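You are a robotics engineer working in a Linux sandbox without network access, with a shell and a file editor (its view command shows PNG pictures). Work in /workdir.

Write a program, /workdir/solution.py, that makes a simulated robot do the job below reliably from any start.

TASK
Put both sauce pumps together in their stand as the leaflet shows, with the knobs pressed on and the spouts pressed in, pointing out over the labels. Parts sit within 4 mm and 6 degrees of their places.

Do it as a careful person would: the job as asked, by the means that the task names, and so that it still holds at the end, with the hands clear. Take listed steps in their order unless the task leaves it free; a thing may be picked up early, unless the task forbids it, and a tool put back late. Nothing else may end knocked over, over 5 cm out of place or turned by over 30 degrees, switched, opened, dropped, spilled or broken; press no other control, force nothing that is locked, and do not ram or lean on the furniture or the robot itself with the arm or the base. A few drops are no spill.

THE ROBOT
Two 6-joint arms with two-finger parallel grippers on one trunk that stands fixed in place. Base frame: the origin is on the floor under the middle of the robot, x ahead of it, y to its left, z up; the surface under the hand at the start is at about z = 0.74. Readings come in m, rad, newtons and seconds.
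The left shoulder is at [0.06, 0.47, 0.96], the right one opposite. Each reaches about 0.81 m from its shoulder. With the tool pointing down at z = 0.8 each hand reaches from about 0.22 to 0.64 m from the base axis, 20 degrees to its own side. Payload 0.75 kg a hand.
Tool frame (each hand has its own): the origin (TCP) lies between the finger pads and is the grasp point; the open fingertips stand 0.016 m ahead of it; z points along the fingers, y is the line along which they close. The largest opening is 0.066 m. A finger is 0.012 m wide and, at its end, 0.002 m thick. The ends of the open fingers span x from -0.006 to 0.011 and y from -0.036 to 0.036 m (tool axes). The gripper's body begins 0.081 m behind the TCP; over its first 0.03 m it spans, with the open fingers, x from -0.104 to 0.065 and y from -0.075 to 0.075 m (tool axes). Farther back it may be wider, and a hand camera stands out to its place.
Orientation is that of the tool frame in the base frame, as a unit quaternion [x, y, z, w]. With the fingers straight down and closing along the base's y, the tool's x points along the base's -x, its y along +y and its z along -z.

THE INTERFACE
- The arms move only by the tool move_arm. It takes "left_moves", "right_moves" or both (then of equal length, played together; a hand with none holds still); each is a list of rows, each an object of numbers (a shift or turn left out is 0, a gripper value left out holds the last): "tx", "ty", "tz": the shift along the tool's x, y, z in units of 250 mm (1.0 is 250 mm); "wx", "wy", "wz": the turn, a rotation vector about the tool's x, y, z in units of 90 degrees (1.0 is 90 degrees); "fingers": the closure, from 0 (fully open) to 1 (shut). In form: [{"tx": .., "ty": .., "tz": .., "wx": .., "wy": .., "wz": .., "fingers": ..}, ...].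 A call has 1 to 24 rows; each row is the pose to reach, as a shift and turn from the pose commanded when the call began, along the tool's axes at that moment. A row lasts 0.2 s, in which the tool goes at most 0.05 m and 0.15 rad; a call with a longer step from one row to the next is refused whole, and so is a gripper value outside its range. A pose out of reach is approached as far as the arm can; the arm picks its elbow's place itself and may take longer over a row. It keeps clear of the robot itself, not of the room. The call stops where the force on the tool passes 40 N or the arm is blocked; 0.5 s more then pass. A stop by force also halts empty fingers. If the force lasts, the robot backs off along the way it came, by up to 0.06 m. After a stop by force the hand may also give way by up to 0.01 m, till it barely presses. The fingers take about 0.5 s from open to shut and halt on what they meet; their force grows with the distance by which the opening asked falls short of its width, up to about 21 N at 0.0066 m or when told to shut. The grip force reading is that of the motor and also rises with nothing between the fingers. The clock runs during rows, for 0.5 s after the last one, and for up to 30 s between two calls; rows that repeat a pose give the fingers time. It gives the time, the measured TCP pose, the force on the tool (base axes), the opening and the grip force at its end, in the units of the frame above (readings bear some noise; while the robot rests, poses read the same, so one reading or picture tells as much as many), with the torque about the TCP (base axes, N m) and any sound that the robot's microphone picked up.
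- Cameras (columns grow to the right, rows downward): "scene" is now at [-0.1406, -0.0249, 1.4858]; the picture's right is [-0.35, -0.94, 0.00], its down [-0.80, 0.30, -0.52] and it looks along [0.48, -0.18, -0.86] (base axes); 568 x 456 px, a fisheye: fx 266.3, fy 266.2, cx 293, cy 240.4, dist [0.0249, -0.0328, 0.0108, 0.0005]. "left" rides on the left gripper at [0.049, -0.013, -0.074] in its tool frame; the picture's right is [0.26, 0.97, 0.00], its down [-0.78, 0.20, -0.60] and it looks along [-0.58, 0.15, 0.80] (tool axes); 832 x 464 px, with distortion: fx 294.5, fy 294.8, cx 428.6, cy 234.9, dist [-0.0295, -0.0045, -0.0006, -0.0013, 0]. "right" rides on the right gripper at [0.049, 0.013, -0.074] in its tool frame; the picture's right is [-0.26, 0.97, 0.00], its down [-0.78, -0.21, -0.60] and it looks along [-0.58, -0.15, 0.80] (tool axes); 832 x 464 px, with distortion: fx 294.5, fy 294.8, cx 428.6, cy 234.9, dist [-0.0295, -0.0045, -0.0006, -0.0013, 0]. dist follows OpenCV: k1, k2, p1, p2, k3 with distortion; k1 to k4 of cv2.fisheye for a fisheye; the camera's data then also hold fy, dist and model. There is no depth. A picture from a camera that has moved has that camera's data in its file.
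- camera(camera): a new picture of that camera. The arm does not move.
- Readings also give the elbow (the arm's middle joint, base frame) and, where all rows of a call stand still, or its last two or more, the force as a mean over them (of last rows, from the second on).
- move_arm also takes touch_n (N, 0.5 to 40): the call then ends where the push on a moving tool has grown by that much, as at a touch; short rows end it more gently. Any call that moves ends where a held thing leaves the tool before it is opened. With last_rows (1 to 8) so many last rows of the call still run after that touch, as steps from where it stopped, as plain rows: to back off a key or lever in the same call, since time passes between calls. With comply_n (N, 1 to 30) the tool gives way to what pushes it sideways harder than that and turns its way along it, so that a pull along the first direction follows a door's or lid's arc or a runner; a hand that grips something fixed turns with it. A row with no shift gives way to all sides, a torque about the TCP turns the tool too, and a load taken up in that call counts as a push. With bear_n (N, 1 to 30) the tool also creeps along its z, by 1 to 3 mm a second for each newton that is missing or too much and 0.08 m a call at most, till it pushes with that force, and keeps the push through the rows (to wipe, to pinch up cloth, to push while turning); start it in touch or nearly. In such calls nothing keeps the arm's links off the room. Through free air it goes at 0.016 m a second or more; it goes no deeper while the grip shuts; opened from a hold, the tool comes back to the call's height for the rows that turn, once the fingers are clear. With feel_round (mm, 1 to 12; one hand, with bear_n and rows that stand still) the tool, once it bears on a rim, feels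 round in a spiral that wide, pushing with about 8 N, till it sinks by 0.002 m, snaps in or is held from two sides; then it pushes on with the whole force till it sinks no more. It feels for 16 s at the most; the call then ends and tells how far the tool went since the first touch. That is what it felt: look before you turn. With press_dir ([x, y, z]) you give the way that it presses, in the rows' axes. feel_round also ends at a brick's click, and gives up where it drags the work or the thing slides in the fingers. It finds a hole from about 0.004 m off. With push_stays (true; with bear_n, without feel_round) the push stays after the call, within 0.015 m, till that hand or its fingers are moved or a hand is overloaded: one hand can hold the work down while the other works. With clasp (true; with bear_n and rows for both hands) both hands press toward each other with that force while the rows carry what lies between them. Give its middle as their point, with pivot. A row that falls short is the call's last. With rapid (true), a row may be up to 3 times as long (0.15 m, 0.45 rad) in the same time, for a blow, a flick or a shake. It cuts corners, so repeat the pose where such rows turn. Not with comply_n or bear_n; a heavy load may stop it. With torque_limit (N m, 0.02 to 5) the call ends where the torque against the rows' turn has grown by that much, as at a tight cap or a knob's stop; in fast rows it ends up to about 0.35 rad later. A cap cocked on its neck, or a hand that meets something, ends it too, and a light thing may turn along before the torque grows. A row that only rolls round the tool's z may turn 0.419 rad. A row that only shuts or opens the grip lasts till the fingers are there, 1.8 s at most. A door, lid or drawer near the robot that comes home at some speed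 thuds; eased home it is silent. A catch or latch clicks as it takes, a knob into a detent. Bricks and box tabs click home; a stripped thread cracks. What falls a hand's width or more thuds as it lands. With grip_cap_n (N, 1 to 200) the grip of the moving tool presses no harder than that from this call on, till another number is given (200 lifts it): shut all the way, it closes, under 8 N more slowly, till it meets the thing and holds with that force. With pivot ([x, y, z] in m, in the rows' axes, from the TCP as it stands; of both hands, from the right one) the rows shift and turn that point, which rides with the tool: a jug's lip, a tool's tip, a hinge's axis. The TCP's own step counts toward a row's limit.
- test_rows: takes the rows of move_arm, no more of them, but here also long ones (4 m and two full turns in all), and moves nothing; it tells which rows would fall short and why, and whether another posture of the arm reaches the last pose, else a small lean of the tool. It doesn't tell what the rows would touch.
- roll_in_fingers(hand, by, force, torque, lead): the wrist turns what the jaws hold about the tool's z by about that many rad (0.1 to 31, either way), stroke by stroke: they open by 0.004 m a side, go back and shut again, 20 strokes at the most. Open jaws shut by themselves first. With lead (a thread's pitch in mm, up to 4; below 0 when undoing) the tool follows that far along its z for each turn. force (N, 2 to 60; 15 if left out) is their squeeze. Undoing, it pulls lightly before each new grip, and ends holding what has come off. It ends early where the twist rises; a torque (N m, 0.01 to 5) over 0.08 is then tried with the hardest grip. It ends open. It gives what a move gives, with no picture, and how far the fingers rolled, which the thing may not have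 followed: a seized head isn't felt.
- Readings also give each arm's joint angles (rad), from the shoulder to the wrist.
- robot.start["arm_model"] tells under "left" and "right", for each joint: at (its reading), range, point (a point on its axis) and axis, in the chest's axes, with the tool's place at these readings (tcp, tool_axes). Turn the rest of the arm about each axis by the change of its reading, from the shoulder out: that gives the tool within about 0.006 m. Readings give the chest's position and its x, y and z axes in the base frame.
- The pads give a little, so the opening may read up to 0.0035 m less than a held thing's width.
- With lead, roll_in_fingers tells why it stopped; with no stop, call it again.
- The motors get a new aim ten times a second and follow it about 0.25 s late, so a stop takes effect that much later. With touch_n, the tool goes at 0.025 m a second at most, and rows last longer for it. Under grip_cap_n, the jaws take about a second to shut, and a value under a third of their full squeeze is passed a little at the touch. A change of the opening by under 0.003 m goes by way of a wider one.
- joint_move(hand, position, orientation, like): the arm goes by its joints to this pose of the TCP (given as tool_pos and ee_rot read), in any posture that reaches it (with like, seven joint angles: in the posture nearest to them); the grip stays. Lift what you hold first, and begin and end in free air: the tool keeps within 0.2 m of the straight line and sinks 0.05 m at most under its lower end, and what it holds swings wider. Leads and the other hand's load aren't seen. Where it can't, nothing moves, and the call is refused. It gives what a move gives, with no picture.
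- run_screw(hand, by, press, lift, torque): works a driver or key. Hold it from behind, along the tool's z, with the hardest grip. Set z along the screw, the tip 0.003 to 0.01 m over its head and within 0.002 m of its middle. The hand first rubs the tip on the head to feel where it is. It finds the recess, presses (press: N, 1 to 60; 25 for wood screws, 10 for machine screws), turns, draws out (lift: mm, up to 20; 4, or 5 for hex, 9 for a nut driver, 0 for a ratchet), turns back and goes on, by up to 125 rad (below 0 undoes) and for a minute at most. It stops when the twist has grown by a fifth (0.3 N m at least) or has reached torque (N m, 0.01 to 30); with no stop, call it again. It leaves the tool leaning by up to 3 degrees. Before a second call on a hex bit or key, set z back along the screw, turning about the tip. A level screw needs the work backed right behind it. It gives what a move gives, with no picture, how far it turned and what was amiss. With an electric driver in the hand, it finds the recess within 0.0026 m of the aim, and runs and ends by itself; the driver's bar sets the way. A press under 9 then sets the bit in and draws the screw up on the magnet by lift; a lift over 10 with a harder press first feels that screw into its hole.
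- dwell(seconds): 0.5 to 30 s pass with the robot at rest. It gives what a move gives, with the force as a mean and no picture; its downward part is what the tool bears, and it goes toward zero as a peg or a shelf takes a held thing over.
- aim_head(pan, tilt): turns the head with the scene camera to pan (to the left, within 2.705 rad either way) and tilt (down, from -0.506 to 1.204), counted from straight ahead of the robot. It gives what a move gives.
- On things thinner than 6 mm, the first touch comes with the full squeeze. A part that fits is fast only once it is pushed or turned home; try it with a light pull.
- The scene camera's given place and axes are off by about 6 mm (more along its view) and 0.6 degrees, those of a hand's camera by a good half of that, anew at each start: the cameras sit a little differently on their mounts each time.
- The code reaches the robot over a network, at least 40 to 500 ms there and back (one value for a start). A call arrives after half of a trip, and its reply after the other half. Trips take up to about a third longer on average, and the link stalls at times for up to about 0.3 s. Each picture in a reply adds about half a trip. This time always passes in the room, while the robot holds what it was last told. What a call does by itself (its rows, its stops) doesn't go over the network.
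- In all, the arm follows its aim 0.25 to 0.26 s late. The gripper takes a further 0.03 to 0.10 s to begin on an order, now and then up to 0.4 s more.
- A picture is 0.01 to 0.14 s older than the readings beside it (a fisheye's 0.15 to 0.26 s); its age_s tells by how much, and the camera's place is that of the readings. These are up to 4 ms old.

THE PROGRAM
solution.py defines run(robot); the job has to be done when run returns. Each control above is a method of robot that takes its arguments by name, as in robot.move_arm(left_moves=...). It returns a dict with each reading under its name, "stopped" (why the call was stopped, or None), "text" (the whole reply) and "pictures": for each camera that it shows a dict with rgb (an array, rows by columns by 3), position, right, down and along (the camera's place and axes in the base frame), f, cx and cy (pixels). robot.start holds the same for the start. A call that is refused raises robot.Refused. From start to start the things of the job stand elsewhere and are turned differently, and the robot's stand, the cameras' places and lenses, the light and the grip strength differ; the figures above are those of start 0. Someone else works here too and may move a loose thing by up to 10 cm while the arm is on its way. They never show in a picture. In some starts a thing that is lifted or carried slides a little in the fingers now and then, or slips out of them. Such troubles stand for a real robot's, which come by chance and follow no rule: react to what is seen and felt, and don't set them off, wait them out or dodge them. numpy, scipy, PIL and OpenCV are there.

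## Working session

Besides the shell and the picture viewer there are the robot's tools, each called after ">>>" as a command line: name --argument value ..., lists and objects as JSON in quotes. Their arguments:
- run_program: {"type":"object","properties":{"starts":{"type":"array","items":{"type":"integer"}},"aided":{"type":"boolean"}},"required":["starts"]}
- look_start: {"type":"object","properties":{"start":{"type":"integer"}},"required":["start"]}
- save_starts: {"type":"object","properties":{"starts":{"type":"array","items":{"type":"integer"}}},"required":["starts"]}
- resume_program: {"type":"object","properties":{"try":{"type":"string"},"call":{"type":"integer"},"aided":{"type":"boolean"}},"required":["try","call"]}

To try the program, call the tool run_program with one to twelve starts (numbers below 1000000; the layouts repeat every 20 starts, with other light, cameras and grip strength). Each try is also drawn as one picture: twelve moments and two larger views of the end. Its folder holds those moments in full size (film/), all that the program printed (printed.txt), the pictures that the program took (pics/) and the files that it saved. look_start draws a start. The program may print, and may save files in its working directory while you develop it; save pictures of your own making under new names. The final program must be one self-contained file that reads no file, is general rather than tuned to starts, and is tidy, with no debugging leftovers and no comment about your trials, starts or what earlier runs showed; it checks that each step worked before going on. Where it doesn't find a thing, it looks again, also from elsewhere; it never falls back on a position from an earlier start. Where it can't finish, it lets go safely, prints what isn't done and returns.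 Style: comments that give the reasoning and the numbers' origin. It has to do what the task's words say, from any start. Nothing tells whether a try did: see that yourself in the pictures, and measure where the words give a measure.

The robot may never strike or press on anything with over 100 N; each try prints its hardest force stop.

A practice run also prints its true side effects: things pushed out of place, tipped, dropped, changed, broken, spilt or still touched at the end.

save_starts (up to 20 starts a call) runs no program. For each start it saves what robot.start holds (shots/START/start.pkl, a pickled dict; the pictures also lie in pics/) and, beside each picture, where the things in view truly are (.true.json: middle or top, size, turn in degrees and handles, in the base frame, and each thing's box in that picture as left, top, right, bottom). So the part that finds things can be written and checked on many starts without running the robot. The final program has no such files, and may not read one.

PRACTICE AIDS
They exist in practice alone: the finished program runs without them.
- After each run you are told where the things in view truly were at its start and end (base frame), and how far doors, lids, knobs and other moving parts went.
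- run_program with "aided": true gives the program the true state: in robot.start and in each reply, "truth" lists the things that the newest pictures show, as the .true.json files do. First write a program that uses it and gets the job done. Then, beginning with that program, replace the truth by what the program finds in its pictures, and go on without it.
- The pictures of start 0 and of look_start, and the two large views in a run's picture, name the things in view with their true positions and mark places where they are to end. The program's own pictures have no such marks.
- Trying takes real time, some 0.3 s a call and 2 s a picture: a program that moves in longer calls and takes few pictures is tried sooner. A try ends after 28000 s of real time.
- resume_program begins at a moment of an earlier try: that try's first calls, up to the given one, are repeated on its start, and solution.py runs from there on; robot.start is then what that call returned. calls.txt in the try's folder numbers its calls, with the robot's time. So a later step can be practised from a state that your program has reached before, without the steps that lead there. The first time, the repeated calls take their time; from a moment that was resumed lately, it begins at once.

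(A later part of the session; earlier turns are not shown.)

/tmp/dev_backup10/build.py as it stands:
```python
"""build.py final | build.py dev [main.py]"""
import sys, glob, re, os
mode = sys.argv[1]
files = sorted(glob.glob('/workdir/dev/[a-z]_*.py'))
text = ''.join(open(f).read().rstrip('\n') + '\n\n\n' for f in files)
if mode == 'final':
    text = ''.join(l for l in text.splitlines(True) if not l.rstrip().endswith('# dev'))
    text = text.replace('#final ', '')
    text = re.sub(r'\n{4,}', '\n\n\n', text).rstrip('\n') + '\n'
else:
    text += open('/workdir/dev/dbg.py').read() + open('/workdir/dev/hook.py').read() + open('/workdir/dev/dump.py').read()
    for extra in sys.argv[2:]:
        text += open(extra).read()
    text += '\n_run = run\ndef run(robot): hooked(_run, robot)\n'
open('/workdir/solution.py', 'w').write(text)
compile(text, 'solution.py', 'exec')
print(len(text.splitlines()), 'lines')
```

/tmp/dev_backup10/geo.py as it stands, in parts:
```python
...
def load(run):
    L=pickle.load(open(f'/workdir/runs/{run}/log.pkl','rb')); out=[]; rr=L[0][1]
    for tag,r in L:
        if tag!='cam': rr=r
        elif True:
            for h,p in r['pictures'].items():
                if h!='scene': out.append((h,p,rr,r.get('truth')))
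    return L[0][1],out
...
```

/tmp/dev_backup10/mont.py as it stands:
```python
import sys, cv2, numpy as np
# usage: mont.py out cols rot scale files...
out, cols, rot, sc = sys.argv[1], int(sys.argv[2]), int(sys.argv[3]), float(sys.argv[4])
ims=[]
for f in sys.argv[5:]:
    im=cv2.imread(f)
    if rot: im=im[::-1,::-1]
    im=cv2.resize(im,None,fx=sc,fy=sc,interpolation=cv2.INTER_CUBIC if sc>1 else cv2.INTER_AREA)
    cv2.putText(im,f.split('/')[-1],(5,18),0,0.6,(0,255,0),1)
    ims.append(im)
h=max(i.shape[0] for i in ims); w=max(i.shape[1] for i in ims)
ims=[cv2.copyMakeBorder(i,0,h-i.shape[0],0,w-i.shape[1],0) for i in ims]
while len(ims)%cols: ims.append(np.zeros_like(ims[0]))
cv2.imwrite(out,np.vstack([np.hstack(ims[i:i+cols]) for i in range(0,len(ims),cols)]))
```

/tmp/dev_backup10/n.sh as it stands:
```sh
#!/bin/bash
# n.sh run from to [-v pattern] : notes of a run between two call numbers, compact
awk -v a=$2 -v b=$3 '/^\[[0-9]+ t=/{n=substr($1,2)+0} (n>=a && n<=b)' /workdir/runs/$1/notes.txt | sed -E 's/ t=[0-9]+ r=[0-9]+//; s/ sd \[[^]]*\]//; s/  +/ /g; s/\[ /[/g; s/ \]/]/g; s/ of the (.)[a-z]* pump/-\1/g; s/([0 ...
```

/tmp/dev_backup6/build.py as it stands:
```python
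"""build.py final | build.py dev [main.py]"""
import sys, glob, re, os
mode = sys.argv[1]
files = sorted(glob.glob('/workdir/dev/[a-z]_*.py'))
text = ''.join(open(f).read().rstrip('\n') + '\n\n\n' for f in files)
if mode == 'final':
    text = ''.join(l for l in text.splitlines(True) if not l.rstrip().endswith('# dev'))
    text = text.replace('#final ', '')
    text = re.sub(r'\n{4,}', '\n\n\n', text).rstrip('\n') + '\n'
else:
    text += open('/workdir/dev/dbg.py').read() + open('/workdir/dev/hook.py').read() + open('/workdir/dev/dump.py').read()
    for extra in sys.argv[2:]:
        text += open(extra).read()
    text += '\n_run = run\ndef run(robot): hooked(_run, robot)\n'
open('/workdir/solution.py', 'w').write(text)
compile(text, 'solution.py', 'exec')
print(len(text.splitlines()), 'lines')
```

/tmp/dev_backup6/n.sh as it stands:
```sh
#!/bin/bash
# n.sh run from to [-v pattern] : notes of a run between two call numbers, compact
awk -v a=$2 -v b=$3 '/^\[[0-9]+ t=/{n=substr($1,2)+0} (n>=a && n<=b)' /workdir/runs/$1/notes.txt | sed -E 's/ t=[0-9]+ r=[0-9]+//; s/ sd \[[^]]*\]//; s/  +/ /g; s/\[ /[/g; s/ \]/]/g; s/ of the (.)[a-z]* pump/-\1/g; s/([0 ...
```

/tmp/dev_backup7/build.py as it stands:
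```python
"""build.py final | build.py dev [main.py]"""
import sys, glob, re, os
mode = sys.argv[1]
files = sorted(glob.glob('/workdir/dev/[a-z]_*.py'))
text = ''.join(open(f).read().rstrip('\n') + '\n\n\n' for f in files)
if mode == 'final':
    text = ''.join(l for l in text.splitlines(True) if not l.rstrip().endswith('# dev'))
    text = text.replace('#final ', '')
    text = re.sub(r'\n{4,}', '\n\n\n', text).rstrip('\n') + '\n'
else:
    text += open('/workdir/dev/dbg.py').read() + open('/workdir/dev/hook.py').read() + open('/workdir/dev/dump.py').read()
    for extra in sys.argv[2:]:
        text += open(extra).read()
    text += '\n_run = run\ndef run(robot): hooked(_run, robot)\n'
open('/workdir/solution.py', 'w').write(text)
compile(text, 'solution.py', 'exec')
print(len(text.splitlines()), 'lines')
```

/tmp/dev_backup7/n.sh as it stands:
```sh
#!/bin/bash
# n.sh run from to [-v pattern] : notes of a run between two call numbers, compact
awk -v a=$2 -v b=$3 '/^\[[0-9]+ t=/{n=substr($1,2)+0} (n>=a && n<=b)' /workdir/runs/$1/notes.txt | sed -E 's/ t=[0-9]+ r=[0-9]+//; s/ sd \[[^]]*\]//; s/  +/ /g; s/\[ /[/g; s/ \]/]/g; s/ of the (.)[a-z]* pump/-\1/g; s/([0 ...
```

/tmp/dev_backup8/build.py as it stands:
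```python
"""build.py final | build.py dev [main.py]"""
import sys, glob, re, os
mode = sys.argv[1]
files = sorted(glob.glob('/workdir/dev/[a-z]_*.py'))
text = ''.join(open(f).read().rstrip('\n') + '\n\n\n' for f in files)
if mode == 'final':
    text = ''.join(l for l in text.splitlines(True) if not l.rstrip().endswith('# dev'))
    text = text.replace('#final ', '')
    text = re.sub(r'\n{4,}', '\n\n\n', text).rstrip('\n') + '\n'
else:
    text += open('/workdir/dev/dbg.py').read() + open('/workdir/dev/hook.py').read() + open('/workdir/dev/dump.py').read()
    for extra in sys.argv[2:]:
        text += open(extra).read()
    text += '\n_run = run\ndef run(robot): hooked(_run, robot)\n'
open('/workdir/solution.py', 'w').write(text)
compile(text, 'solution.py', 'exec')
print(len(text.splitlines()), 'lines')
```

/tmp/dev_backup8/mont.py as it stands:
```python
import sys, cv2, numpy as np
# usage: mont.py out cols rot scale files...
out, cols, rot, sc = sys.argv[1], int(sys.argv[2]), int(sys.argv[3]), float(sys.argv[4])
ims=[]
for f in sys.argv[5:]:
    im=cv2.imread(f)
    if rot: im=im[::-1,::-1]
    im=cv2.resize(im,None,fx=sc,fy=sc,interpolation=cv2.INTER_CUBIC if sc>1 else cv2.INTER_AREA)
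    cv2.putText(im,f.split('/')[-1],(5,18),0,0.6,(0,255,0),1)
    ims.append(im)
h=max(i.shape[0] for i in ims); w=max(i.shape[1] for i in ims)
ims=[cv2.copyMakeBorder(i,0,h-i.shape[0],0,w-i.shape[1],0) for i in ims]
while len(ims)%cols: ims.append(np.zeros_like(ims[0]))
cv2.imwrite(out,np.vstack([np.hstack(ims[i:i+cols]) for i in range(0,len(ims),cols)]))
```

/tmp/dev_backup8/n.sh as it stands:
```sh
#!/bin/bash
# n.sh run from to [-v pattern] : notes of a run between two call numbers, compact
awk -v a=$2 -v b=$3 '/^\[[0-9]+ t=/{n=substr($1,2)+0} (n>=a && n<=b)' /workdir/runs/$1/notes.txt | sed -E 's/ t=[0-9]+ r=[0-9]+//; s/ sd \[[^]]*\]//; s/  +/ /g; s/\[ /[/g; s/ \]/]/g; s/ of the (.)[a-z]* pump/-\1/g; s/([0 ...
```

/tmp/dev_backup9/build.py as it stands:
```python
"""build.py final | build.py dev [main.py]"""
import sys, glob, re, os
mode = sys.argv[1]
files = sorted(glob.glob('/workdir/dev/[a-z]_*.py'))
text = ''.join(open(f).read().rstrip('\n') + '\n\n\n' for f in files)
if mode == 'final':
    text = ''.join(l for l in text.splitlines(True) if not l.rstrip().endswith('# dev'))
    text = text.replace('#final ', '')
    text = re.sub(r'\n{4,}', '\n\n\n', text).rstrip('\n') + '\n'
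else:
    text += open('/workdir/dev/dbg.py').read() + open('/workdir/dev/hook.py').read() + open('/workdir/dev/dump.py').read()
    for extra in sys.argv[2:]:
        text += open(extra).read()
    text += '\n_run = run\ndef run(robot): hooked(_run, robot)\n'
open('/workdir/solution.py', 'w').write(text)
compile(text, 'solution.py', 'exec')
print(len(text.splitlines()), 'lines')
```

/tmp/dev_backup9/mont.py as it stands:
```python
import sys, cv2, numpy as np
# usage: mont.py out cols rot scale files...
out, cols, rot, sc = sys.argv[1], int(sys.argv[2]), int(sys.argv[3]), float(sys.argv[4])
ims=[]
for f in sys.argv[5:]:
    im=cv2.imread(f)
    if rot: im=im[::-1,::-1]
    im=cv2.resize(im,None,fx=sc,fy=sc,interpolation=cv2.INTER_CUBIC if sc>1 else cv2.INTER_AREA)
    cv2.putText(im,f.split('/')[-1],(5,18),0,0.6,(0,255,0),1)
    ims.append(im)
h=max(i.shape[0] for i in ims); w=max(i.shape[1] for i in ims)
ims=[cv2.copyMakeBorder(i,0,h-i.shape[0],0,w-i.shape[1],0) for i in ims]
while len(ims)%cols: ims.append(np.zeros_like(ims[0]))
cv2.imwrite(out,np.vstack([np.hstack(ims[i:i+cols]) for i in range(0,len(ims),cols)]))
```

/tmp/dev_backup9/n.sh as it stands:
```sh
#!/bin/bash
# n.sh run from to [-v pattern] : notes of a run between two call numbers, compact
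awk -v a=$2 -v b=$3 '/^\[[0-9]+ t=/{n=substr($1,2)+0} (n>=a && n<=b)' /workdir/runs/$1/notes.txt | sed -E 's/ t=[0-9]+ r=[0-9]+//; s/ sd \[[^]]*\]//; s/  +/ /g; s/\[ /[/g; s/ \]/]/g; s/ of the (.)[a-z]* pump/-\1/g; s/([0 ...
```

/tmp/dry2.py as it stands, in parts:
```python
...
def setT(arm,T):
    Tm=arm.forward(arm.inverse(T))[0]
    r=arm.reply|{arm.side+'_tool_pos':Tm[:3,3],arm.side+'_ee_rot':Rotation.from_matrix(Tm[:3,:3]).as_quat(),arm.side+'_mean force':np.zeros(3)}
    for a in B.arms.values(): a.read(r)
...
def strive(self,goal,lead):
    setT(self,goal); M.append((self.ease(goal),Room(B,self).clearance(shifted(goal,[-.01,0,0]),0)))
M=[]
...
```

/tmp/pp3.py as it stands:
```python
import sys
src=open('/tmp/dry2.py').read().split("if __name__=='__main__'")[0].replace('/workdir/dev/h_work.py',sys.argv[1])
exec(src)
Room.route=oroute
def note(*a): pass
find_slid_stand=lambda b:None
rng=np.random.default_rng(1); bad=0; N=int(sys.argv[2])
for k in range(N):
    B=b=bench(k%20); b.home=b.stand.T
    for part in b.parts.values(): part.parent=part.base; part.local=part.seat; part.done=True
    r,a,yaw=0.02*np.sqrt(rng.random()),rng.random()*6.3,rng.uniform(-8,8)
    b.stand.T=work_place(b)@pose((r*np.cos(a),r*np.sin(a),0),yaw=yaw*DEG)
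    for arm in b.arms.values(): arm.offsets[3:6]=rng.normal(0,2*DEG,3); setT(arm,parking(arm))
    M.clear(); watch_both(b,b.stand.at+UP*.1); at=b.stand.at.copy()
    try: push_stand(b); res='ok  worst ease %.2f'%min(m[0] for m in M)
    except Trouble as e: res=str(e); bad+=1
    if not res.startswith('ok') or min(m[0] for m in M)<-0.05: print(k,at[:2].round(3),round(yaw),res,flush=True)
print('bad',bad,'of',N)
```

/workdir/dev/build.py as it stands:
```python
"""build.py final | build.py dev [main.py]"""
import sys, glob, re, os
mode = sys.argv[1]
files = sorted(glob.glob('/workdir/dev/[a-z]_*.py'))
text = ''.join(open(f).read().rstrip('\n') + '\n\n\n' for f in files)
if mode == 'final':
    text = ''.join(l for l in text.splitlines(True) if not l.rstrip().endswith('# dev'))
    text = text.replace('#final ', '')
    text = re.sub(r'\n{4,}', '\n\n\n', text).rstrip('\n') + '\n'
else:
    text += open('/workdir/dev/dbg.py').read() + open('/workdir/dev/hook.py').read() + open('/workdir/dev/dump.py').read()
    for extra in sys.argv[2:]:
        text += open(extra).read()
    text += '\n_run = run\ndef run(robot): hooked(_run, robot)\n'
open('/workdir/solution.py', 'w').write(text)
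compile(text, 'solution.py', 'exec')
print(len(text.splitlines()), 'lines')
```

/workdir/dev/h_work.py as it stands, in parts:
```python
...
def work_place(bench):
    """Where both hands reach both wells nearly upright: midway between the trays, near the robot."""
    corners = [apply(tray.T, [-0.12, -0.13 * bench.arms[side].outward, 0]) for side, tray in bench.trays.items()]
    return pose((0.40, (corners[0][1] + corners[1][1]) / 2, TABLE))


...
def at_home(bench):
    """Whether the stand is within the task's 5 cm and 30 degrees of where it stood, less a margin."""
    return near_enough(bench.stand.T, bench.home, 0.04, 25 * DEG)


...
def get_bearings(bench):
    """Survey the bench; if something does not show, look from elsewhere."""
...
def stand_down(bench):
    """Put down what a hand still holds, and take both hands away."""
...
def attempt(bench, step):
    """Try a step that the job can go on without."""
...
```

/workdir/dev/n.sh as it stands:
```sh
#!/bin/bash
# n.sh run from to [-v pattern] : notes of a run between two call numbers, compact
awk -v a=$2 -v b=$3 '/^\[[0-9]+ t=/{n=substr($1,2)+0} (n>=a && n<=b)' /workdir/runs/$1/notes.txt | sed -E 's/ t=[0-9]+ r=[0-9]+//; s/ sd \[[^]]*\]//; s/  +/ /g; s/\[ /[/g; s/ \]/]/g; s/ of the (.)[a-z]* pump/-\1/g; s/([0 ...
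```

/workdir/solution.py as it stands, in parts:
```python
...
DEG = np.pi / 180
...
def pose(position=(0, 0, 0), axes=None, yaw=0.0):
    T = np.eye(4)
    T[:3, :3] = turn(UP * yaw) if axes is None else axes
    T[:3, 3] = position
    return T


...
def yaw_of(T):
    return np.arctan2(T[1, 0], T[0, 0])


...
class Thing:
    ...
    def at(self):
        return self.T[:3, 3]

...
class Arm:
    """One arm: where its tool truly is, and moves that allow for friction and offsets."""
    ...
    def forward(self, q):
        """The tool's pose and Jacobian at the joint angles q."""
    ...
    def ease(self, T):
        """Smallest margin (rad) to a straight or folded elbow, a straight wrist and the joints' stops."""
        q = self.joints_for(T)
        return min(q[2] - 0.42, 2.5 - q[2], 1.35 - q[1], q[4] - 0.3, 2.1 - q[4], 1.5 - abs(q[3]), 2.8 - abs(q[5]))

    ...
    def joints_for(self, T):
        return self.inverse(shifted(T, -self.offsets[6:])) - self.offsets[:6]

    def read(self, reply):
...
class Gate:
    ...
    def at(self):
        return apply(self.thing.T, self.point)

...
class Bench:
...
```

```bash
cd /workdir && export OMP_NUM_THREADS=1 && python - <<'E'
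s=open('/tmp/pp3.py').read()
s=s.replace("find_slid_stand=lambda","""def strive(self,goal,lead):
    setT(self,self.forward(self.joints_for(goal))[0]); M.append((self.ease(goal),0))
Arm.ramp=strive
find_slid_stand=lambda""")
open('/tmp/pp3.py','w').write(s)
E
timeout 200 python /tmp/pp3.py /workdir/dev/h_work.py 40
cat > /tmp/pushtest.py <<'E'
def run(robot):
    bench = Bench(robot)
    get_bearings(bench)
    normal = work_place(bench)
    yaw = -8 if yaw_of(bench.home) < 0 else 8
    globals()['work_place'] = lambda bench: normal @ pose((-0.012, 0, 0), yaw=yaw * DEG)
    attempt(bench, pull_stand)
    print('at', bench.stand.at.round(3), round(yaw_of(bench.stand.T) / DEG, 1))
    attempt(bench, push_stand)
    print('back', bench.stand.at.round(3), round(yaw_of(bench.stand.T) / DEG, 1), at_home(bench))
    stand_down(bench)
E
python dev/build.py dev /tmp/pushtest.py && tail -30 solution.py | head -40
```

```text
24 [ 0.4  -0.06] 1 ok  worst ease -0.07
bad 0 of 40
2295 lines
def truth_now(bench):
    note('  truth', true_places(bench))
    if TRUTH: note('  all', '; '.join(f"{t['name'].replace('pump ', '')} {np.round(np.array(t['centre']) * 1000).astype(int)} t{t.get('tilt')}" for t in TRUTH[0] if 'centre' in t and (t.get('tilt') or 0) > 2))

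def dump_look(bench, views, path, before=None):
    things = bench.things() + [a.camera for a in bench.arms.values()]
    things += [t.parent for t in things if t.parent is not None and t.parent not in things]
    rec = [(t.name, None if t.parent is None else things.index(t.parent), t.local.copy(), (before or {}).get(t)) for t in things]
    vs = [(things.index(v.camera), dict(rgb=v.rgb, f=v.focus[0], fy=v.focus[1], cx=v.centre[0], cy=v.centre[1], dist=v.dist, model='fisheye' if v.fisheye else 'radial')) for v in views if v.camera in things]
    pickle.dump((rec, vs), open(path, 'wb'))


def dump_views(bench, views, point):
    rec = {t.name: (t.parent and t.parent.name, t.local.copy(), t.T, t.lost) for t in (*bench.trays.values(), bench.stand, *bench.parts.values())}
    vs = [(dict(rgb=v.rgb, f=v.focus[0], fy=v.focus[1], cx=v.centre[0], cy=v.centre[1], dist=v.dist, model='radial'), v.camera.parent.T, v.camera.local, [h.local for h in v.hand]) for v in views]
    pickle.dump((rec, vs, point, TRUTH[:]), open(f'views{CALLS[0]:04d}.pkl', 'wb'))
def run(robot):
    bench = Bench(robot)
    get_bearings(bench)
    normal = work_place(bench)
    yaw = -8 if yaw_of(bench.home) < 0 else 8
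    globals()['work_place'] = lambda bench: normal @ pose((-0.012, 0, 0), yaw=yaw * DEG)
    attempt(bench, pull_stand)
    print('at', bench.stand.at.round(3), round(yaw_of(bench.stand.T) / DEG, 1))
    attempt(bench, push_stand)
    print('back', bench.stand.at.round(3), round(yaw_of(bench.stand.T) / DEG, 1), at_home(bench))
    stand_down(bench)

_run = run
def run(robot): hooked(_run, robot)
```

>>> run_program --starts '[176,178,179,164]' --aided true

```text
start 176: the program ran to its end; ended at 163 s after 94 calls; force stops 1, the hardest at 40 N; side effects: none; picture: runs/035_start176/film.png
truly, at the start (base frame, m): pump stand middle [0.538, -0.062, 0.765], turned -77.0 degrees; red jar middle [0.657, 0.302, 0.791], turned -91.0 degrees; pump barrel middle [0.68, 0.227, 0.788], turned -91.0 degrees; valve ball middle [0.459, 0.157, 0.762], turned -91.0 degrees; pump spring middle [0.534, 0.155, 0.762], turned -91.0 degrees; red piston middle [0.655, -0.255, 0.784], turned -92.0 degrees; pump lid middle [0.512, 0.306, 0.756], turned -91.0 degrees; yellow jar middle [0.634, -0.404, 0.791], turned -92.0 degrees; pump barrel middle [0.662, -0.33, 0.788], turned -92.0 degrees; valve ball middle [0.445, -0.247, 0.762], turned -92.0 degrees; pump spring middle [0.52, -0.249, 0.762], turned -92.0 degrees; yellow piston middle [0.669, 0.152, 0.784], turned -91.0 degrees; pump lid middle [0.49, -0.398, 0.756], turned -92.0 degrees; pump spout middle [0.574, 0.222, 0.77], turned -91.0 degrees; red knob middle [0.453, -0.315, 0.756], turned -92.0 degrees; pump spout middle [0.556, -0.319, 0.77], turned -92.0 degrees
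truly, at the end (base frame, m): pump stand middle [0.531, -0.06, 0.765], turned -91.0 degrees; red jar middle [0.657, 0.302, 0.791], turned -91.0 degrees; pump barrel middle [0.68, 0.227, 0.788], turned -91.0 degrees; valve ball middle [0.459, 0.157, 0.762], turned -91.0 degrees; pump spring middle [0.534, 0.155, 0.762], turned -91.0 degrees; red piston middle [0.655, -0.255, 0.784], turned -92.0 degrees; pump lid middle [0.512, 0.306, 0.756], turned -91.0 degrees; yellow jar middle [0.634, -0.404, 0.791], turned -92.0 degrees; pump barrel middle [0.662, -0.33, 0.788], turned -92.0 degrees; valve ball middle [0.445, -0.247, 0.762], turned -92.0 degrees; pump spring middle [0.52, -0.249, 0.762], turned -92.0 degrees; yellow piston middle [0.669, 0.152, 0.784], turned -91.0 degrees; pump lid middle [0.49, -0.398, 0.756], turned -92.0 degrees; pump spout middle [0.574, 0.222, 0.77], turned -91.0 degrees; red knob middle [0.453, -0.315, 0.756], turned -92.0 degrees; pump spout middle [0.556, -0.319, 0.77], turned -92.0 degrees
at [ 0.39 -0.04  0.74] 8.2
back [ 0.54 -0.06  0.74] -0.5 True

start 178: the program ran to its end; ended at 148 s after 86 calls; force stops 0; side effects: none; picture: runs/035_start178/film.png
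truly, at the start (base frame, m): pump stand middle [0.597, -0.048, 0.765], turned -112.0 degrees; red jar middle [0.66, 0.3, 0.791], turned -90.0 degrees; pump barrel middle [0.685, 0.225, 0.788], turned -90.0 degrees; valve ball middle [0.465, 0.15, 0.762], turned -90.0 degrees; pump spring middle [0.54, 0.15, 0.762], turned -90.0 degrees; red piston middle [0.647, -0.241, 0.784], turned -90.0 degrees; pump lid middle [0.515, 0.3, 0.756], turned -90.0 degrees; yellow jar middle [0.633, -0.391, 0.791], turned -90.0 degrees; pump barrel middle [0.658, -0.316, 0.788], turned -90.0 degrees; valve ball middle [0.437, -0.243, 0.762], turned -90.0 degrees; pump spring middle [0.512, -0.242, 0.762], turned -90.0 degrees; yellow piston middle [0.675, 0.15, 0.784], turned -90.0 degrees; pump lid middle [0.488, -0.392, 0.756], turned -90.0 degrees; pump spout middle [0.579, 0.218, 0.77], turned -90.0 degrees; red knob middle [0.448, -0.311, 0.756], turned -90.0 degrees; pump spout middle [0.552, -0.31, 0.77], turned -90.0 degrees
truly, at the end (base frame, m): pump stand middle [0.59, -0.045, 0.765], turned -93.0 degrees; red jar middle [0.66, 0.3, 0.791], turned -90.0 degrees; pump barrel middle [0.685, 0.225, 0.788], turned -90.0 degrees; valve ball middle [0.465, 0.15, 0.762], turned -90.0 degrees; pump spring middle [0.54, 0.15, 0.762], turned -90.0 degrees; red piston middle [0.647, -0.241, 0.784], turned -90.0 degrees; pump lid middle [0.515, 0.3, 0.756], turned -90.0 degrees; yellow jar middle [0.633, -0.391, 0.791], turned -90.0 degrees; pump barrel middle [0.658, -0.316, 0.788], turned -90.0 degrees; valve ball middle [0.437, -0.243, 0.762], turned -90.0 degrees; pump spring middle [0.512, -0.242, 0.762], turned -90.0 degrees; yellow piston middle [0.675, 0.15, 0.784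], turned -90.0 degrees; pump lid middle [0.488, -0.392, 0.756], turned -90.0 degrees; pump spout middle [0.579, 0.218, 0.77], turned -90.0 degrees; red knob middle [0.448, -0.311, 0.756], turned -90.0 degrees; pump spout middle [0.552, -0.31, 0.77], turned -90.0 degrees
at [ 0.39 -0.05  0.74] -8.2
back [ 0.61 -0.05  0.74] -1.7 True

start 179: the program ran to its end; ended at 122 s after 72 calls; force stops 0; side effects: none; picture: runs/035_start179/film.png
truly, at the start (base frame, m): pump stand middle [0.607, -0.045, 0.765], turned -74.0 degrees; red jar middle [0.66, 0.3, 0.791], turned -90.0 degrees; pump barrel middle [0.685, 0.225, 0.788], turned -90.0 degrees; valve ball middle [0.465, 0.15, 0.762], turned -90.0 degrees; pump spring middle [0.54, 0.15, 0.762], turned -90.0 degrees; red piston middle [0.66, -0.25, 0.784], turned -92.0 degrees; pump lid middle [0.515, 0.3, 0.756], turned -90.0 degrees; yellow jar middle [0.64, -0.399, 0.791], turned -92.0 degrees; pump barrel middle [0.668, -0.325, 0.788], turned -92.0 degrees; valve ball middle [0.451, -0.242, 0.762], turned -92.0 degrees; pump spring middle [0.525, -0.245, 0.762], turned -92.0 degrees; yellow piston middle [0.675, 0.15, 0.784], turned -90.0 degrees; pump lid middle [0.495, -0.394, 0.756], turned -92.0 degrees; pump spout middle [0.579, 0.218, 0.77], turned -90.0 degrees; red knob middle [0.458, -0.311, 0.756], turned -92.0 degrees; pump spout middle [0.562, -0.314, 0.77], turned -92.0 degrees
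truly, at the end (base frame, m): pump stand middle [0.599, -0.045, 0.765], turned -90.0 degrees; red jar middle [0.66, 0.3, 0.791], turned -90.0 degrees; pump barrel middle [0.685, 0.225, 0.788], turned -90.0 degrees; valve ball middle [0.465, 0.15, 0.762], turned -90.0 degrees; pump spring middle [0.54, 0.15, 0.762], turned -90.0 degrees; red piston middle [0.66, -0.25, 0.784], turned -92.0 degrees; pump lid middle [0.515, 0.3, 0.756], turned -90.0 degrees; yellow jar middle [0.64, -0.399, 0.791], turned -92.0 degrees; pump barrel middle [0.668, -0.325, 0.788], turned -92.0 degrees; valve ball middle [0.451, -0.242, 0.762], turned -92.0 degrees; pump spring middle [0.525, -0.245, 0.762], turned -92.0 degrees; yellow piston middle [0.675, 0.15, 0.784], turned -90.0 degrees; pump lid middle [0.495, -0.394, 0.756], turned -92.0 degrees; pump spout middle [0.579, 0.218, 0.77], turned -90.0 degrees; red knob middle [0.458, -0.311, 0.756], turned -92.0 degrees; pump spout middle [0.562, -0.314, 0.77], turned -92.0 degrees
at [ 0.39 -0.04  0.74] 7.5
back [ 0.61 -0.04  0.74] -0.1 True

start 164: the program ran to its end; ended at 142 s after 83 calls; force stops 0; side effects: none; picture: runs/035_start164/film.png
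truly, at the start (base frame, m): pump stand middle [0.571, -0.053, 0.765], turned -119.0 degrees; red jar middle [0.66, 0.3, 0.791], turned -90.0 degrees; pump barrel middle [0.685, 0.225, 0.788], turned -90.0 degrees; valve ball middle [0.465, 0.15, 0.762], turned -90.0 degrees; pump spring middle [0.54, 0.15, 0.762], turned -90.0 degrees; red piston middle [0.629, -0.264, 0.784], turned -92.0 degrees; pump lid middle [0.515, 0.3, 0.756], turned -90.0 degrees; yellow jar middle [0.608, -0.413, 0.791], turned -92.0 degrees; pump barrel middle [0.636, -0.339, 0.788], turned -92.0 degrees; valve ball middle [0.419, -0.256, 0.762], turned -92.0 degrees; pump spring middle [0.494, -0.259, 0.762], turned -92.0 degrees; yellow piston middle [0.675, 0.15, 0.784], turned -90.0 degrees; pump lid middle [0.464, -0.408, 0.756], turned -92.0 degrees; pump spout middle [0.579, 0.218, 0.77], turned -90.0 degrees; red knob middle [0.426, -0.325, 0.756], turned -92.0 degrees; pump spout middle [0.53, -0.328, 0.77], turned -92.0 degrees
truly, at the end (base frame, m): pump stand middle [0.556, -0.05, 0.765], turned -101.0 degrees; red jar middle [0.66, 0.3, 0.791], turned -90.0 degrees; pump barrel middle [0.685, 0.225, 0.788], turned -90.0 degrees; valve ball middle [0.465, 0.15, 0.762], turned -90.0 degrees; pump spring middle [0.54, 0.15, 0.762], turned -90.0 degrees; red piston middle [0.629, -0.264, 0.784], turned -92.0 degrees; pump lid middle [0.515, 0.3, 0.756], turned -90.0 degrees; yellow jar middle [0.608, -0.413, 0.791], turned -92.0 degrees; pump barrel middle [0.636, -0.339, 0.788], turned -92.0 degrees; valve ball middle [0.419, -0.256, 0.762], turned -92.0 degrees; pump spring middle [0.494, -0.259, 0.762], turned -92.0 degrees; yellow piston middle [0.675, 0.15, 0.784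], turned -90.0 degrees; pump lid middle [0.464, -0.408, 0.756], turned -92.0 degrees; pump spout middle [0.579, 0.218, 0.77], turned -90.0 degrees; red knob middle [0.426, -0.325, 0.756], turned -92.0 degrees; pump spout middle [0.53, -0.328, 0.77], turned -92.0 degrees
at [ 0.4  -0.05  0.74] -7.6
back [ 0.57 -0.04  0.74] -11.1 True
```

```bash
cd /workdir && export OMP_NUM_THREADS=1 && python dev/build.py final && for d in runs/035_*; do echo "== $d"; grep -E "TROUBLE|hooking|push" $d/notes.txt | sed -E 's/ t=[0-9]+ r=[0-9]+//; s/  +/ /g' | awk '/  push|\] push \[.*width/{n++; if (n%4!=1) next} {print}' | cut -c1-170; done
```

```text
2120 lines
== runs/035_start164
[32] TROUBLE 0 the stand is not at the work place
[54] push [192.01 -0.8 -0. 0. -0. -21.78]
[54] hooking left [[0.15, 0.23, 0.31, 0.39, 0.45], [0.12, 0.07, 0.0, -0.11, -0.43]]
[54] hooking right [[-0.29, -0.05, 0.11, 0.18, 0.25], [0.22, 0.3, 0.39, 0.37, 0.34]]
[63] push [156.84 -1.12 0.47] width 199 z [31.39 30.32] [-9.2 8.7 1.9] [-9.4 -7.9 2.5]
[67] push [78.2 -0.38 1.81] width 200 z [34.19 32.67] [-9.7 8.3 2.9] [-11. -7.3 2.2]
[71] push [ 1.7 -1.7 1.81] width 201 z [34.23 32.68] [-11. 10.6 3.1] [-10.9 -8.2 2. ]
[79] pushed [ 15.12 -3.79 -0. 0. -0. -18.21]
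== runs/035_start176
[35] push [158.75 -18.59 -0. 0. -0. 4.7 ]
[35] hooking left [[-0.1, -0.02, 0.06, 0.14, 0.21], [0.27, 0.24, 0.21, 0.17, 0.13]]
[35] hooking right [[0.13, 0.24, 0.31, 0.38, 0.45], [0.28, 0.36, 0.43, 0.41, 0.37]]
[37] TROUBLE 0 stopped in row 10 (left hand): the force on the tool passed its limit at 40 N (the readings are from after the stop); the commanded pose is now the measure
[41] push [158.75 -18.59 -0. 0. -0. 4.7 ]
[41] hooking left [[-0.1, -0.02, 0.06, 0.14, 0.21], [0.27, 0.24, 0.21, 0.17, 0.13]]
[41] hooking right [[0.13, 0.24, 0.31, 0.38, 0.45], [0.28, 0.36, 0.43, 0.41, 0.37]]
[44] TROUBLE 1 the stand is not where it was
 File "solution.py", line 1816, in push_stand
[67] push [159.58 -14.97 -0. 0. -0. 5.57]
[67] hooking left [[-0.09, -0.01, 0.07, 0.15, 0.23], [0.27, 0.24, 0.21, 0.18, 0.13]]
[67] hooking right [[0.09, 0.22, 0.29, 0.36, 0.43], [0.28, 0.36, 0.43, 0.41, 0.38]]
[76] push [120.71 -9.9 -2.66] width 202 z [30.35 33.1 ] [-11.1 11.2 1.4] [ 0. -1.3 -5.1]
[80] push [35.22 0.28 0.51] width 203 z [32.84 33.2 ] [-11.3 9.6 2.4] [-11.5 -8.3 3.3]
[90] pushed [ 6.32 -1.56 -0. 0. -0. 13.35]
== runs/035_start178
[32] TROUBLE 0 the stand is not at the work place
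[55] push [224.38 1.99 -0. 0. -0. -13.39]
[55] hooking left [[0.19, 0.27, 0.35, 0.44, 0.44], [0.1, 0.05, -0.01, -0.14, -0.43]]
[55] hooking right [[-0.29, -0.04, 0.11, 0.18, 0.26], [0.3, 0.27, 0.23, 0.19, 0.15]]
[64] push [187.52 2.35 2.26] width 202 z [28.41 30.92] [-1.8 0.8 -4.5] [-12.4 -10. 2.9]
[68] push [104.53 0.01 0.78] width 203 z [32.43 33.13] [-11.3 9.6 2.9] [-10.9 -9.6 3.2]
[72] push [26.17 -0.06 0.75] width 202 z [33.78 33.58] [-11.6 9.9 1.2] [-12.3 -9.3 2.3]
[82] pushed [ 8.03 -2.56 -0. 0. -0. -19.85]
== runs/035_start179
[40] push [231.07 1.35 -0. -0. -0. 8.82]
[40] hooking left [[-0.14, -0.07, 0.01, 0.09, 0.17], [0.15, 0.11, 0.05, -0.01, -0.14]]
[40] hooking right [[0.18, 0.25, 0.32, 0.39, 0.47], [0.28, 0.25, 0.21, 0.17, 0.12]]
[49] push [197.85 -1.88 -3.19] width 199 z [30.34 27.32] [-11.4 9. 4.5] [-4.4 -4.7 -2.9]
[53] push [118.09 0.5 -0.54] width 198 z [33.24 32.98] [-11.7 9.6 2.4] [-9.3 -7.3 1.5]
[57] push [42.19 0.12 -0.01] width 199 z [33.96 33.77] [-13. 9.6 2.6] [-11.4 -8.9 2. ]
[68] pushed [ 7.7 0.05 0. -0. 0. 16.43]
```

```bash
cd /workdir && sh dev/n.sh 035_start176 28 46 'pull \[' | cut -c1-420 | head -50; python - <<'E'
import pickle,numpy as np
np.set_printoptions(precision=3,suppress=True,linewidth=200)
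L=pickle.load(open('runs/035_start176/log.pkl','rb'))
print(type(L),len(L),type(L[0]), [type(x) for x in L[36]] if not isinstance(L[36],dict) else L[36].keys())
for i in range(30,45):
    e=L[i]
    r=[x for x in e if isinstance(x,dict) and 'left_tool_pos' in x]
    if r:
        r=r[0]; print(i,e[0],'L',r['left_tool_pos'],r['left_ft_force'],r['left_joint angles'],'R',r['right_tool_pos'],r['right_ft_force'],(r.get('stopped') or '')[:40])
    else: print(i,e[0])
E
```

```text
[35] right hand [-0.6 -0.6 -0.0 -0.1 0.1 -0.1] [0.7 385.2]
[35] left hand [0.3 0.4 2.1 0.1 0.2 0.1] [0.7 317.3]
[35] stand [2.1 0.1 -0. -0. -0. 0.] [0.7 702.6]
[35] needed stand [0.7 702.6]
[35] push [158.7 -18.5 -0. 0. -0. 4.7]
[35] hooking left [[-0.1, -0.0, 0.0, 0.1, 0.2], [0.2, 0.2, 0.2, 0.1, 0.1]]
[35] hooking right [[0.1, 0.2, 0.3, 0.3, 0.4], [0.2, 0.3, 0.4, 0.4, 0.3]]
[37] !!! stopped in row 10 (left hand): the force on the tool passed its limit at 40 N (the readings are from after the stop); the commanded pose is now the measured one
[37] TROUBLE 0 stopped in row 10 (left hand): the force on the tool passed its limit at 40 N (the readings are from after the stop); the commanded pose is now the measured one
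[37] Traceback (most recent call last):
 File "solution.py", line 830, in move
 self.follow(path)
 ~~~~~~~~~~~^^^^^^
 File "solution.py", line 847, in follow
 self.aim(aims + aims[-1:])
 ~~~~~~~~^^^^^^^^^^^^^^^^^^
 File "solution.py", line 874, in aim
 raise Trouble(reply["stopped"])
<run_path>.Trouble: stopped in row 10 (left hand): the force on the tool passed its limit at 40 N (the readings are from after the stop); the commanded pose is now the measured one

[37] truth 
[37] all 
[38] anchored left True
[40] anchored right True
[41] push [158.7 -18.5 -0. 0. -0. 4.7]
[41] hooking left [[-0.1, -0.0, 0.0, 0.1, 0.2], [0.2, 0.2, 0.2, 0.1, 0.1]]
[41] hooking right [[0.1, 0.2, 0.3, 0.3, 0.4], [0.2, 0.3, 0.4, 0.4, 0.3]]
[44] left hand [-2.9 -2.4 2.3 0.0 0.2 0.0] [0.3 426.9]
[44] needed stand [0.1 265.0]
[44] TROUBLE 1 the stand is not where it was
[44] Traceback (most recent call last):
 File "solution.py", line 1698, in persist
 return step(bench, *arguments)
 File "solution.py", line 1816, in push_stand
 bench.look([arm], stand.at, [stand])
 ~~~~~~~~~~^^^^^^^^^^^^^^^^^^^^^^^^^^
 File "solution.py", line 1135, in look
 raise Missing(thing)
<run_path>.Missing: the stand is not where it was

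[44] truth 
[44] all 
<class 'list'> 94 <class 'tuple'> [<class 'int'>, <class 'str'>, <class 'dict'>, <class 'dict'>]
30 31 L [0.3526, 0.2359, 0.9905] [0.6, -1.3, -0.6] [0.702, 0.087, 0.0, 1.696, -0.051, 1.379, 0.702] R [0.3531, -0.0514, 0.8315] [1.0, 0.5, -3.0] 
31 32 L [0.3527, 0.2361, 0.9906] [0.6, -0.4, 1.5] [0.702, 0.087, 0.0, 1.696, -0.051, 1.379, 0.702] R [0.2653, -0.1252, 0.9334] [1.1, 4.0, -0.4] 
32 33 L [0.2833, 0.0397, 0.9281] [-0.2, 2.3, 0.0] [1.253, 0.243, 0.0, 1.838, -0.663, 0.682, 1.087] R [0.265, -0.1256, 0.9333] [2.1, 2.7, -1.0] 
33 34
34 35
35 36 L [0.2833, 0.0394, 0.9283] [0.1, -0.5, -0.5] [1.253, 0.243, 0.0, 1.836, -0.661, 0.682, 1.084] R [0.2649, -0.1257, 0.9334] [1.3, 2.2, -0.6] 
36 37 L [0.311, 0.0569, 0.7981] [-2.2, 1.7, 0.7] [0.892, 0.497, 0.0, 1.972, 1.192, 0.351, -1.335] R [0.265, -0.1259, 0.9335] [-0.8, 0.4, -0.4] stopped in row 10 (left hand): the force
37 38 L [0.311, 0.0572, 0.7979] [-1.1, 0.3, 0.3] [0.892, 0.497, 0.0, 1.972, 1.185, 0.353, -1.319] R [0.265, -0.1258, 0.9335] [0.9, 0.9, 0.0] 
38 39 L [0.3121, 0.0567, 0.7987] [1.0, -0.8, -1.4] [0.89, 0.497, 0.0, 1.972, 1.204, 0.351, -1.34] R [0.2649, -0.1258, 0.9334] [0.4, -0.4, 0.4] 
39 40 L [0.3121, 0.0567, 0.7988] [-0.1, -0.1, -1.1] [0.89, 0.496, 0.0, 1.972, 1.204, 0.351, -1.34] R [0.2648, -0.1259, 0.9333] [-0.5, -0.5, -0.9] 
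40 41 L [0.3121, 0.0567, 0.7989] [1.7, -0.1, -0.5] [0.89, 0.496, 0.0, 1.972, 1.204, 0.351, -1.342] R [0.2648, -0.1258, 0.9334] [0.0, 0.1, -1.2] 
41 42 L [0.3125, 0.0565, 0.7992] [0.6, 0.1, -1.2] [0.888, 0.496, 0.0, 1.972, 1.211, 0.351, -1.34] R [0.2648, -0.1258, 0.9335] [0.2, -0.2, -0.6] 
42 43 L [0.3148, 0.0571, 0.7984] [-10.8, 12.5, 28.4] [0.888, 0.499, 0.0, 1.967, 1.185, 0.347, -1.339] R [0.2648, -0.1258, 0.9336] [-0.1, 0.1, 0.4] 
43 44
44 45 L [0.3147, 0.0572, 0.7982] [0.9, -1.5, 0.0] [0.887, 0.499, 0.0, 1.967, 1.189, 0.349, -1.33] R [0.2649, -0.1258, 0.9337] [-0.2, 0.2, 0.3] 
```

```bash
cd /workdir && sed -n 138,290p dev/e_arm.py
```

```text
        self.read(self.reply)

    def take_in(self, reply):
        """Read a move's reply. A stop, or a row that falls short, leaves a commanded pose that no reading tells."""
        for arm in (self, self.partner):
            arm.read(reply)
            if reply["stopped"] or f"{arm.side} hand out of reach" in reply["text"]:
                arm.command, arm.adrift = arm.q + droop(arm.q), True

    def set_joints(self, q):
        """Go by the joints. Unlike rows, this names the commanded pose outright."""
        command = q + droop(q)
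        T = self.forward(command)[0]
        reply = self.robot.joint_move(hand=self.side, position=T[:3, 3].tolist(),
                                      orientation=Rotation.from_matrix(T[:3, :3]).as_quat().tolist(),
                                      like=list(self.reply[self.side + "_joint angles"]))
        self.command, self.adrift = command, False
        self.take_in(reply)

    def jump(self, T):
        """Go to a pose from any posture."""
        self.rest = np.zeros(6)
        self.set_joints(self.joints_for(T))

    def between(self, A, B, share):
        """A pose on the way from A to B; the wrist goes straight, and so stays within reach."""
        axes = turn(twist_between(A, B)[3:] * share) @ A[:3, :3]
        return pose(self.wrist(A) * (1 - share) + self.wrist(B) * share + self.links[2] * axes[:, 2], axes)

    def move(self, *goals, step=0.03):
        """Take the tool through the goals, at most `step` a row and slower toward the end."""
        poses = [self.tool.T]
        for goal in goals:
            start, way = poses[-1], twist_between(poses[-1], goal)
            count = int(max(norm(way[:3]) / step, norm(way[3:]) / 0.11)) + 1
            shares = np.arange(1, count + 1) / count
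            if goal is goals[-1] and norm(way[:3]) > 0.01 * count:
                shares = np.r_[shares[:-1], 1 - 0.4 / count, 1 - 0.1 / count, 1]
            poses += [self.between(start, goal, share) for share in shares]
        # What a picture showed beyond the offsets holds only near the place where it was taken.
        rests = [self.rest * np.exp(-(norm(twist_between(poses[0], T) * [1, 1, 1, 0.2, 0.2, 0.2]) / 0.15) ** 2)
                 for T in poses[1:]]
        path = [self.joints_for(nudged(T, -rest)) for T, rest in zip(poses[1:], rests)]
        self.rest = rests[-1]
        self.follow(path)

    def lead(self):
        """How far the commands now lead the joints, beyond the droop."""
        return self.command - droop(self.q) - self.q

    def follow(self, path):
        """Take the joints along a path, each aim leading by the play in its joint's direction."""
        at, lead, aims = self.q, np.zeros(6), []
        for q in path:
            # Each call's aim is about 1 mrad off at random; a joint with less to go is left to its friction.
            moving = np.abs(q - at) > 1e-3
            lead = np.where(moving, np.sign(q - at) * play(q), lead)
            if not aims and (np.abs(lead - self.lead()) > play(q)).any():
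                aims.append(at + 0.7 * lead)  # all joints then set off together
            at = np.where(moving, q, at)
            aims.append(at + lead)
        self.aim(aims + aims[-1:])

    def calls(self, commands):
        """The rows that give these commands, 24 to a call; a step too long for one row gets several."""
        poses = [self.forward(self.command)[0]]
        for command in commands:
            A, way = poses[-1], twist_between(poses[-1], self.forward(command)[0])
            count = int(max(norm(way[:3]) / 0.048, norm(way[3:]) / 0.145)) + 1
            poses += [nudged(A, way * (k + 1) / count) for k in range(count)]
        for first in range(0, len(poses) - 1, 24):
            steps = [twist_between(np.eye(4), inv(poses[first]) @ T) for T in poses[first + 1:first + 25]]
            yield [dict(zip(("tx", "ty", "tz", "wx", "wy", "wz"), (step / np.repeat([0.25, np.pi / 2], 3)).tolist()),
                        fingers=1 - self.opening / OPEN) for step in steps]

    def aim(self, aims, partner_aims=()):
        """Give the motors these aims in turn; the other arm may get as many, if all steps are short."""
        plans = {arm: [q + droop(q) for q in qs] for arm, qs in ((self, aims), (self.partner, partner_aims)) if qs}
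        for arm in plans:
            if arm.adrift:
                with contextlib.suppress(self.robot.Refused):
                    arm.set_joints(arm.q)
                note('  anchored', arm.side, not arm.adrift)  # dev
        for call in zip(*[arm.calls(commands) for arm, commands in plans.items()]):
            reply = self.robot.move_arm(**{arm.side + "_moves": rows for arm, rows in zip(plans, call)})
            self.take_in(reply)
            if reply["stopped"]:
                self.check_load()
                raise Trouble(reply["stopped"])
        for arm, commands in plans.items():
            arm.command = commands[-1]
        self.check_load()

    def check_load(self):
        """The fingers shut further if a part has slipped out."""
        part = self.held
        if part is not None and self.gap < min(4 * MM, self.width - 3.5 * MM):  # the pads give by up to 3.5 mm
            self.held = None
            part.rest_on(None)
            raise Missing(part)

    def reach(self, goal, aside, height):
        """Move down to the goal, and again if the readings show the tool beyond these bounds of it."""
        for _ in range(4):
            self.move(goal, step=0.015)
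            off = self.tool.at - goal[:3, 3]
            note('      reach', off * 1000)  # dev
            if norm(off[:2]) < aside and abs(off[2]) < height or off[2] > 7 * MM:
                break
        if norm(off) > 7 * MM:
            raise Trouble(f"something is in the {self.side} hand's way")

    def lower(self, goal, step):
        """Go to the goal, downward step by step; stop where something holds the hand up."""
        height = self.tool.at[2] - goal[2, 3]
        for rise in np.linspace(height, 0, max(1, int(height / step + 0.75)) + 1)[1:]:
            self.move(shifted(goal, UP * rise), step=0.01)
            note('  down', round(rise * 1000, 1), (self.tool.at - goal[:3, 3]) * 1000, self.force())  # dev
            # The arm gives by about a millimetre for each newton.
            if self.tool.at[2] - goal[2, 3] - rise > 4 * MM and self.force()[2] > 3:
                break

    def lift(self, height):
        self.move(self.within_reach(shifted(self.tool.T, UP * height)))

    def back_off(self, distance):
        """Draw the fingers back along their own line; going straight up, a leaning one may hook a part."""
        self.move(self.within_reach(self.tool.T @ pose((0, 0, -distance))))

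    def relax(self):
        """Stop pushing."""
        self.aim([self.q + 0.4 * self.lead(), self.q, self.q])

    def lead_for(self, force, way=None):
        """The lead with which the tool pushes with a force while it stands or moves some way."""
        J = self.modelled(self.q)[1]
        torque = J[:3].T @ force
        turning = torque / 0.3 if way is None else np.linalg.solve(J, way) / 0.003
        return torque / STIFFNESS + play(self.q) * np.tanh(turning)

    def ramp(self, goal, lead):
        """Aims that go gradually to a pose with a lead, to move something heavy without a jolt."""
        # From a lead of 0.13 rad at the waist, the arm counts as blocked.
        end = self.joints_for(nudged(goal, -self.rest)) + np.r_[np.clip(lead[0], -0.1, 0.1), lead[1:]]
        return [*np.linspace(self.q + self.lead(), end, 5)[1:], end]

    def force(self):
        return np.array(self.reply.get(self.side + "_mean force", self.reply[self.side + "_ft_force"]))

    def fingers(self, opening):
        self.opening = float(np.clip(opening, 0, OPEN))
        self.aim([self.q] * 2)
```

```bash
cd /workdir && ls runs/035_start176 runs/035_start176/pics | grep -v json | tr '\n' ' '; python - <<'E'
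import pickle,numpy as np
np.set_printoptions(precision=3,suppress=True,linewidth=200)
L=pickle.load(open('runs/035_start176/log.pkl','rb'))
for i in (36,42,68,70):
    e=L[i]; print(e[0],e[1])
    for row in e[2].get('left_moves',[]): print('   ',np.array([row[k] for k in ('tx','ty','tz')])*250,np.array([row[k] for k in ('wx','wy','wz')])*90)
for i in range(66,76):
    e=L[i]; r=e[3]
    if 'left_tool_pos' in r: print(e[0],e[1],'L',r['left_tool_pos'],r['left_ft_force'],r['left_joint angles'])
E
sh dev/n.sh 035_start176 66 72 | cut -c1-200; F=$(ls runs/035_start176/pics/*_left.png | tail -6); python dev/mont.py m1.png 3 1 0.6 $F
```

```text
runs/035_start176: calls.txt film film.png log.pkl look0016.pkl look0018.pkl look0035.pkl look0044.pkl look0053.pkl look0055.pkl look0067.pkl look0070.pkl look0074.pkl look0090.pkl notes.txt o0004_hunt_0.jpg o0014_survey_0.jpg o0014_survey_1.jpg o0014_survey_2.jpg o0014_survey_3.jpg o0014_survey_4.jpg o0016_look_0.jpg o0018_look_0.jpg o0035_look_0.jpg o0035_look_1.jpg o0044_look_0.jpg o0049_hunt_0.jpg o0051_hunt_0.jpg o0053_look_0.jpg o0055_look_0.jpg o0067_look_0.jpg o0067_look_1.jpg o0070_look_0.jpg o0074_look_0.jpg o0090_look_0.jpg o0090_look_1.jpg pics printed.txt solution.py  runs/035_start176/pics: 000_left.png 000_right.png 000_scene.png 004_scene.png 006_left.png 009_left.png 013_right.png 015_right.png 020_right.png 022_right.png 042_right.png 043_left.png 054_left.png 060_scene.png 063_right.png 065_right.png 068_right.png 082_right.png 083_left.png 086_left.png 091_right.png 109_left.png 110_right.png 37 move_arm
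    [3.829 0.847 4.055] [-0.157  0.565  0.316]
    [17.461  6.567 31.056] [4.286 1.82  4.788]
    [30.746 11.999 54.897] [8.946 2.923 9.097]
    [45.38  17.377 77.085] [13.838  4.109 13.306]
    [60.595 22.105 97.336] [19.176  5.132 17.32 ]
    [ 75.744  27.225 115.859] [24.676  5.818 21.25 ]
    [ 78.243  30.314 126.847] [27.659  5.247 23.643]
    [ 82.716  32.972 132.365] [29.072  5.356 24.855]
    [ 84.234  33.899 134.19 ] [29.539  5.395 25.26 ]
    [ 84.234  33.899 134.19 ] [29.539  5.395 25.26 ]
43 move_arm
    [3.762 1.931 2.869] [-0.138  0.417 -0.605]
    [17.343  7.642 11.196] [-0.636  2.348  2.248]
    [23.43  10.225 14.696] [-0.861  3.225  3.685]
    [25.468 10.794 15.933] [-0.915  3.527  4.194]
    [25.468 10.794 15.933] [-0.915  3.527  4.194]
69 move_arm
    [4.401 0.932 4.158] [-0.358  0.603  0.416]
    [18.359  6.899 30.825] [4.163 1.897 4.991]
    [32.013 12.558 54.274] [8.907 3.022 9.406]
    [47.039 18.177 76.043] [13.884  4.211 13.724]
    [62.63  23.307 95.878] [19.266  5.224 17.858]
    [ 78.352  28.962 113.955] [24.794  5.956 21.919]
    [ 81.211  32.312 124.601] [27.816  5.415 24.388]
    [ 85.847  35.099 129.949] [29.252  5.536 25.635]
    [ 87.418  36.07  131.717] [29.727  5.579 26.051]
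    [ 87.418  36.07  131.717] [29.727  5.579 26.051]
71 move_arm
    [-1.444 -2.043 -0.647] [ 0.055 -0.232 -0.114]
    [-8.345 -1.655  5.84 ] [-0.039  0.196  0.068]
    [-16.154  -0.939  10.911] [-0.245  0.461  0.267]
    [-17.561   9.441  10.13 ] [-0.437  0.464  0.021]
    [-17.561   9.441  10.13 ] [-0.437  0.464  0.021]
68 move_arm L [0.2866, 0.034, 0.9281] [0.7, 0.6, -1.7] [1.248, 0.262, 0.0, 1.81, -0.648, 0.688, 1.066]
69 move_arm L [0.3144, 0.064, 0.7775] [-1.5, 1.2, 1.3] [0.881, 0.545, 0.0, 1.958, 1.155, 0.346, -1.395]
71 move_arm L [0.3291, 0.0479, 0.7763] [-3.1, 1.7, 2.3] [0.883, 0.592, 0.0, 1.859, 0.995, 0.367, -1.222]
72 move_arm L [0.3292, 0.048, 0.7763] [-3.1, 3.2, 1.5] [0.883, 0.592, 0.0, 1.857, 0.991, 0.368, -1.22]
73 move_arm L [0.3292, 0.048, 0.776] [-3.5, 4.5, 1.9] [0.881, 0.593, 0.0, 1.857, 0.99, 0.37, -1.216]
75 move_arm L [0.3293, 0.048, 0.7758] [-3.1, 3.3, 1.7] [0.881, 0.593, 0.0, 1.857, 0.99, 0.37, -1.216]
76 move_arm L [0.3614, 0.0478, 0.7786] [-11.1, 11.2, 1.4] [0.812, 0.644, 0.0, 1.735, 0.88, 0.489, -1.229]
[67] right hand [-0.7 0.0 0.2 -0.0 0.0 -0.3] [0.8 364.3]
[67] left hand [0.0 -0.0 0.6 0.0 0.0 0.0] [0.7 317.7]
[67] stand [-3. 1.0 -0. -0. -0. -0.0] [0.7 682.]
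[67] needed stand [0.7 682.]
[67] push [159.5 -14.9 -0. 0. -0. 5.5]
[67] hooking left [[-0.0, -0.0, 0.0, 0.1, 0.2], [0.2, 0.2, 0.2, 0.1, 0.1]]
[67] hooking right [[0.0, 0.2, 0.2, 0.3, 0.4], [0.2, 0.3, 0.4, 0.4, 0.3]]
[70] left hand [-0.4 -1.0 -0.0 -0.2 0.1 -0.0] [0.6 304.4]
[70] needed stand [0.6 212.2]
```

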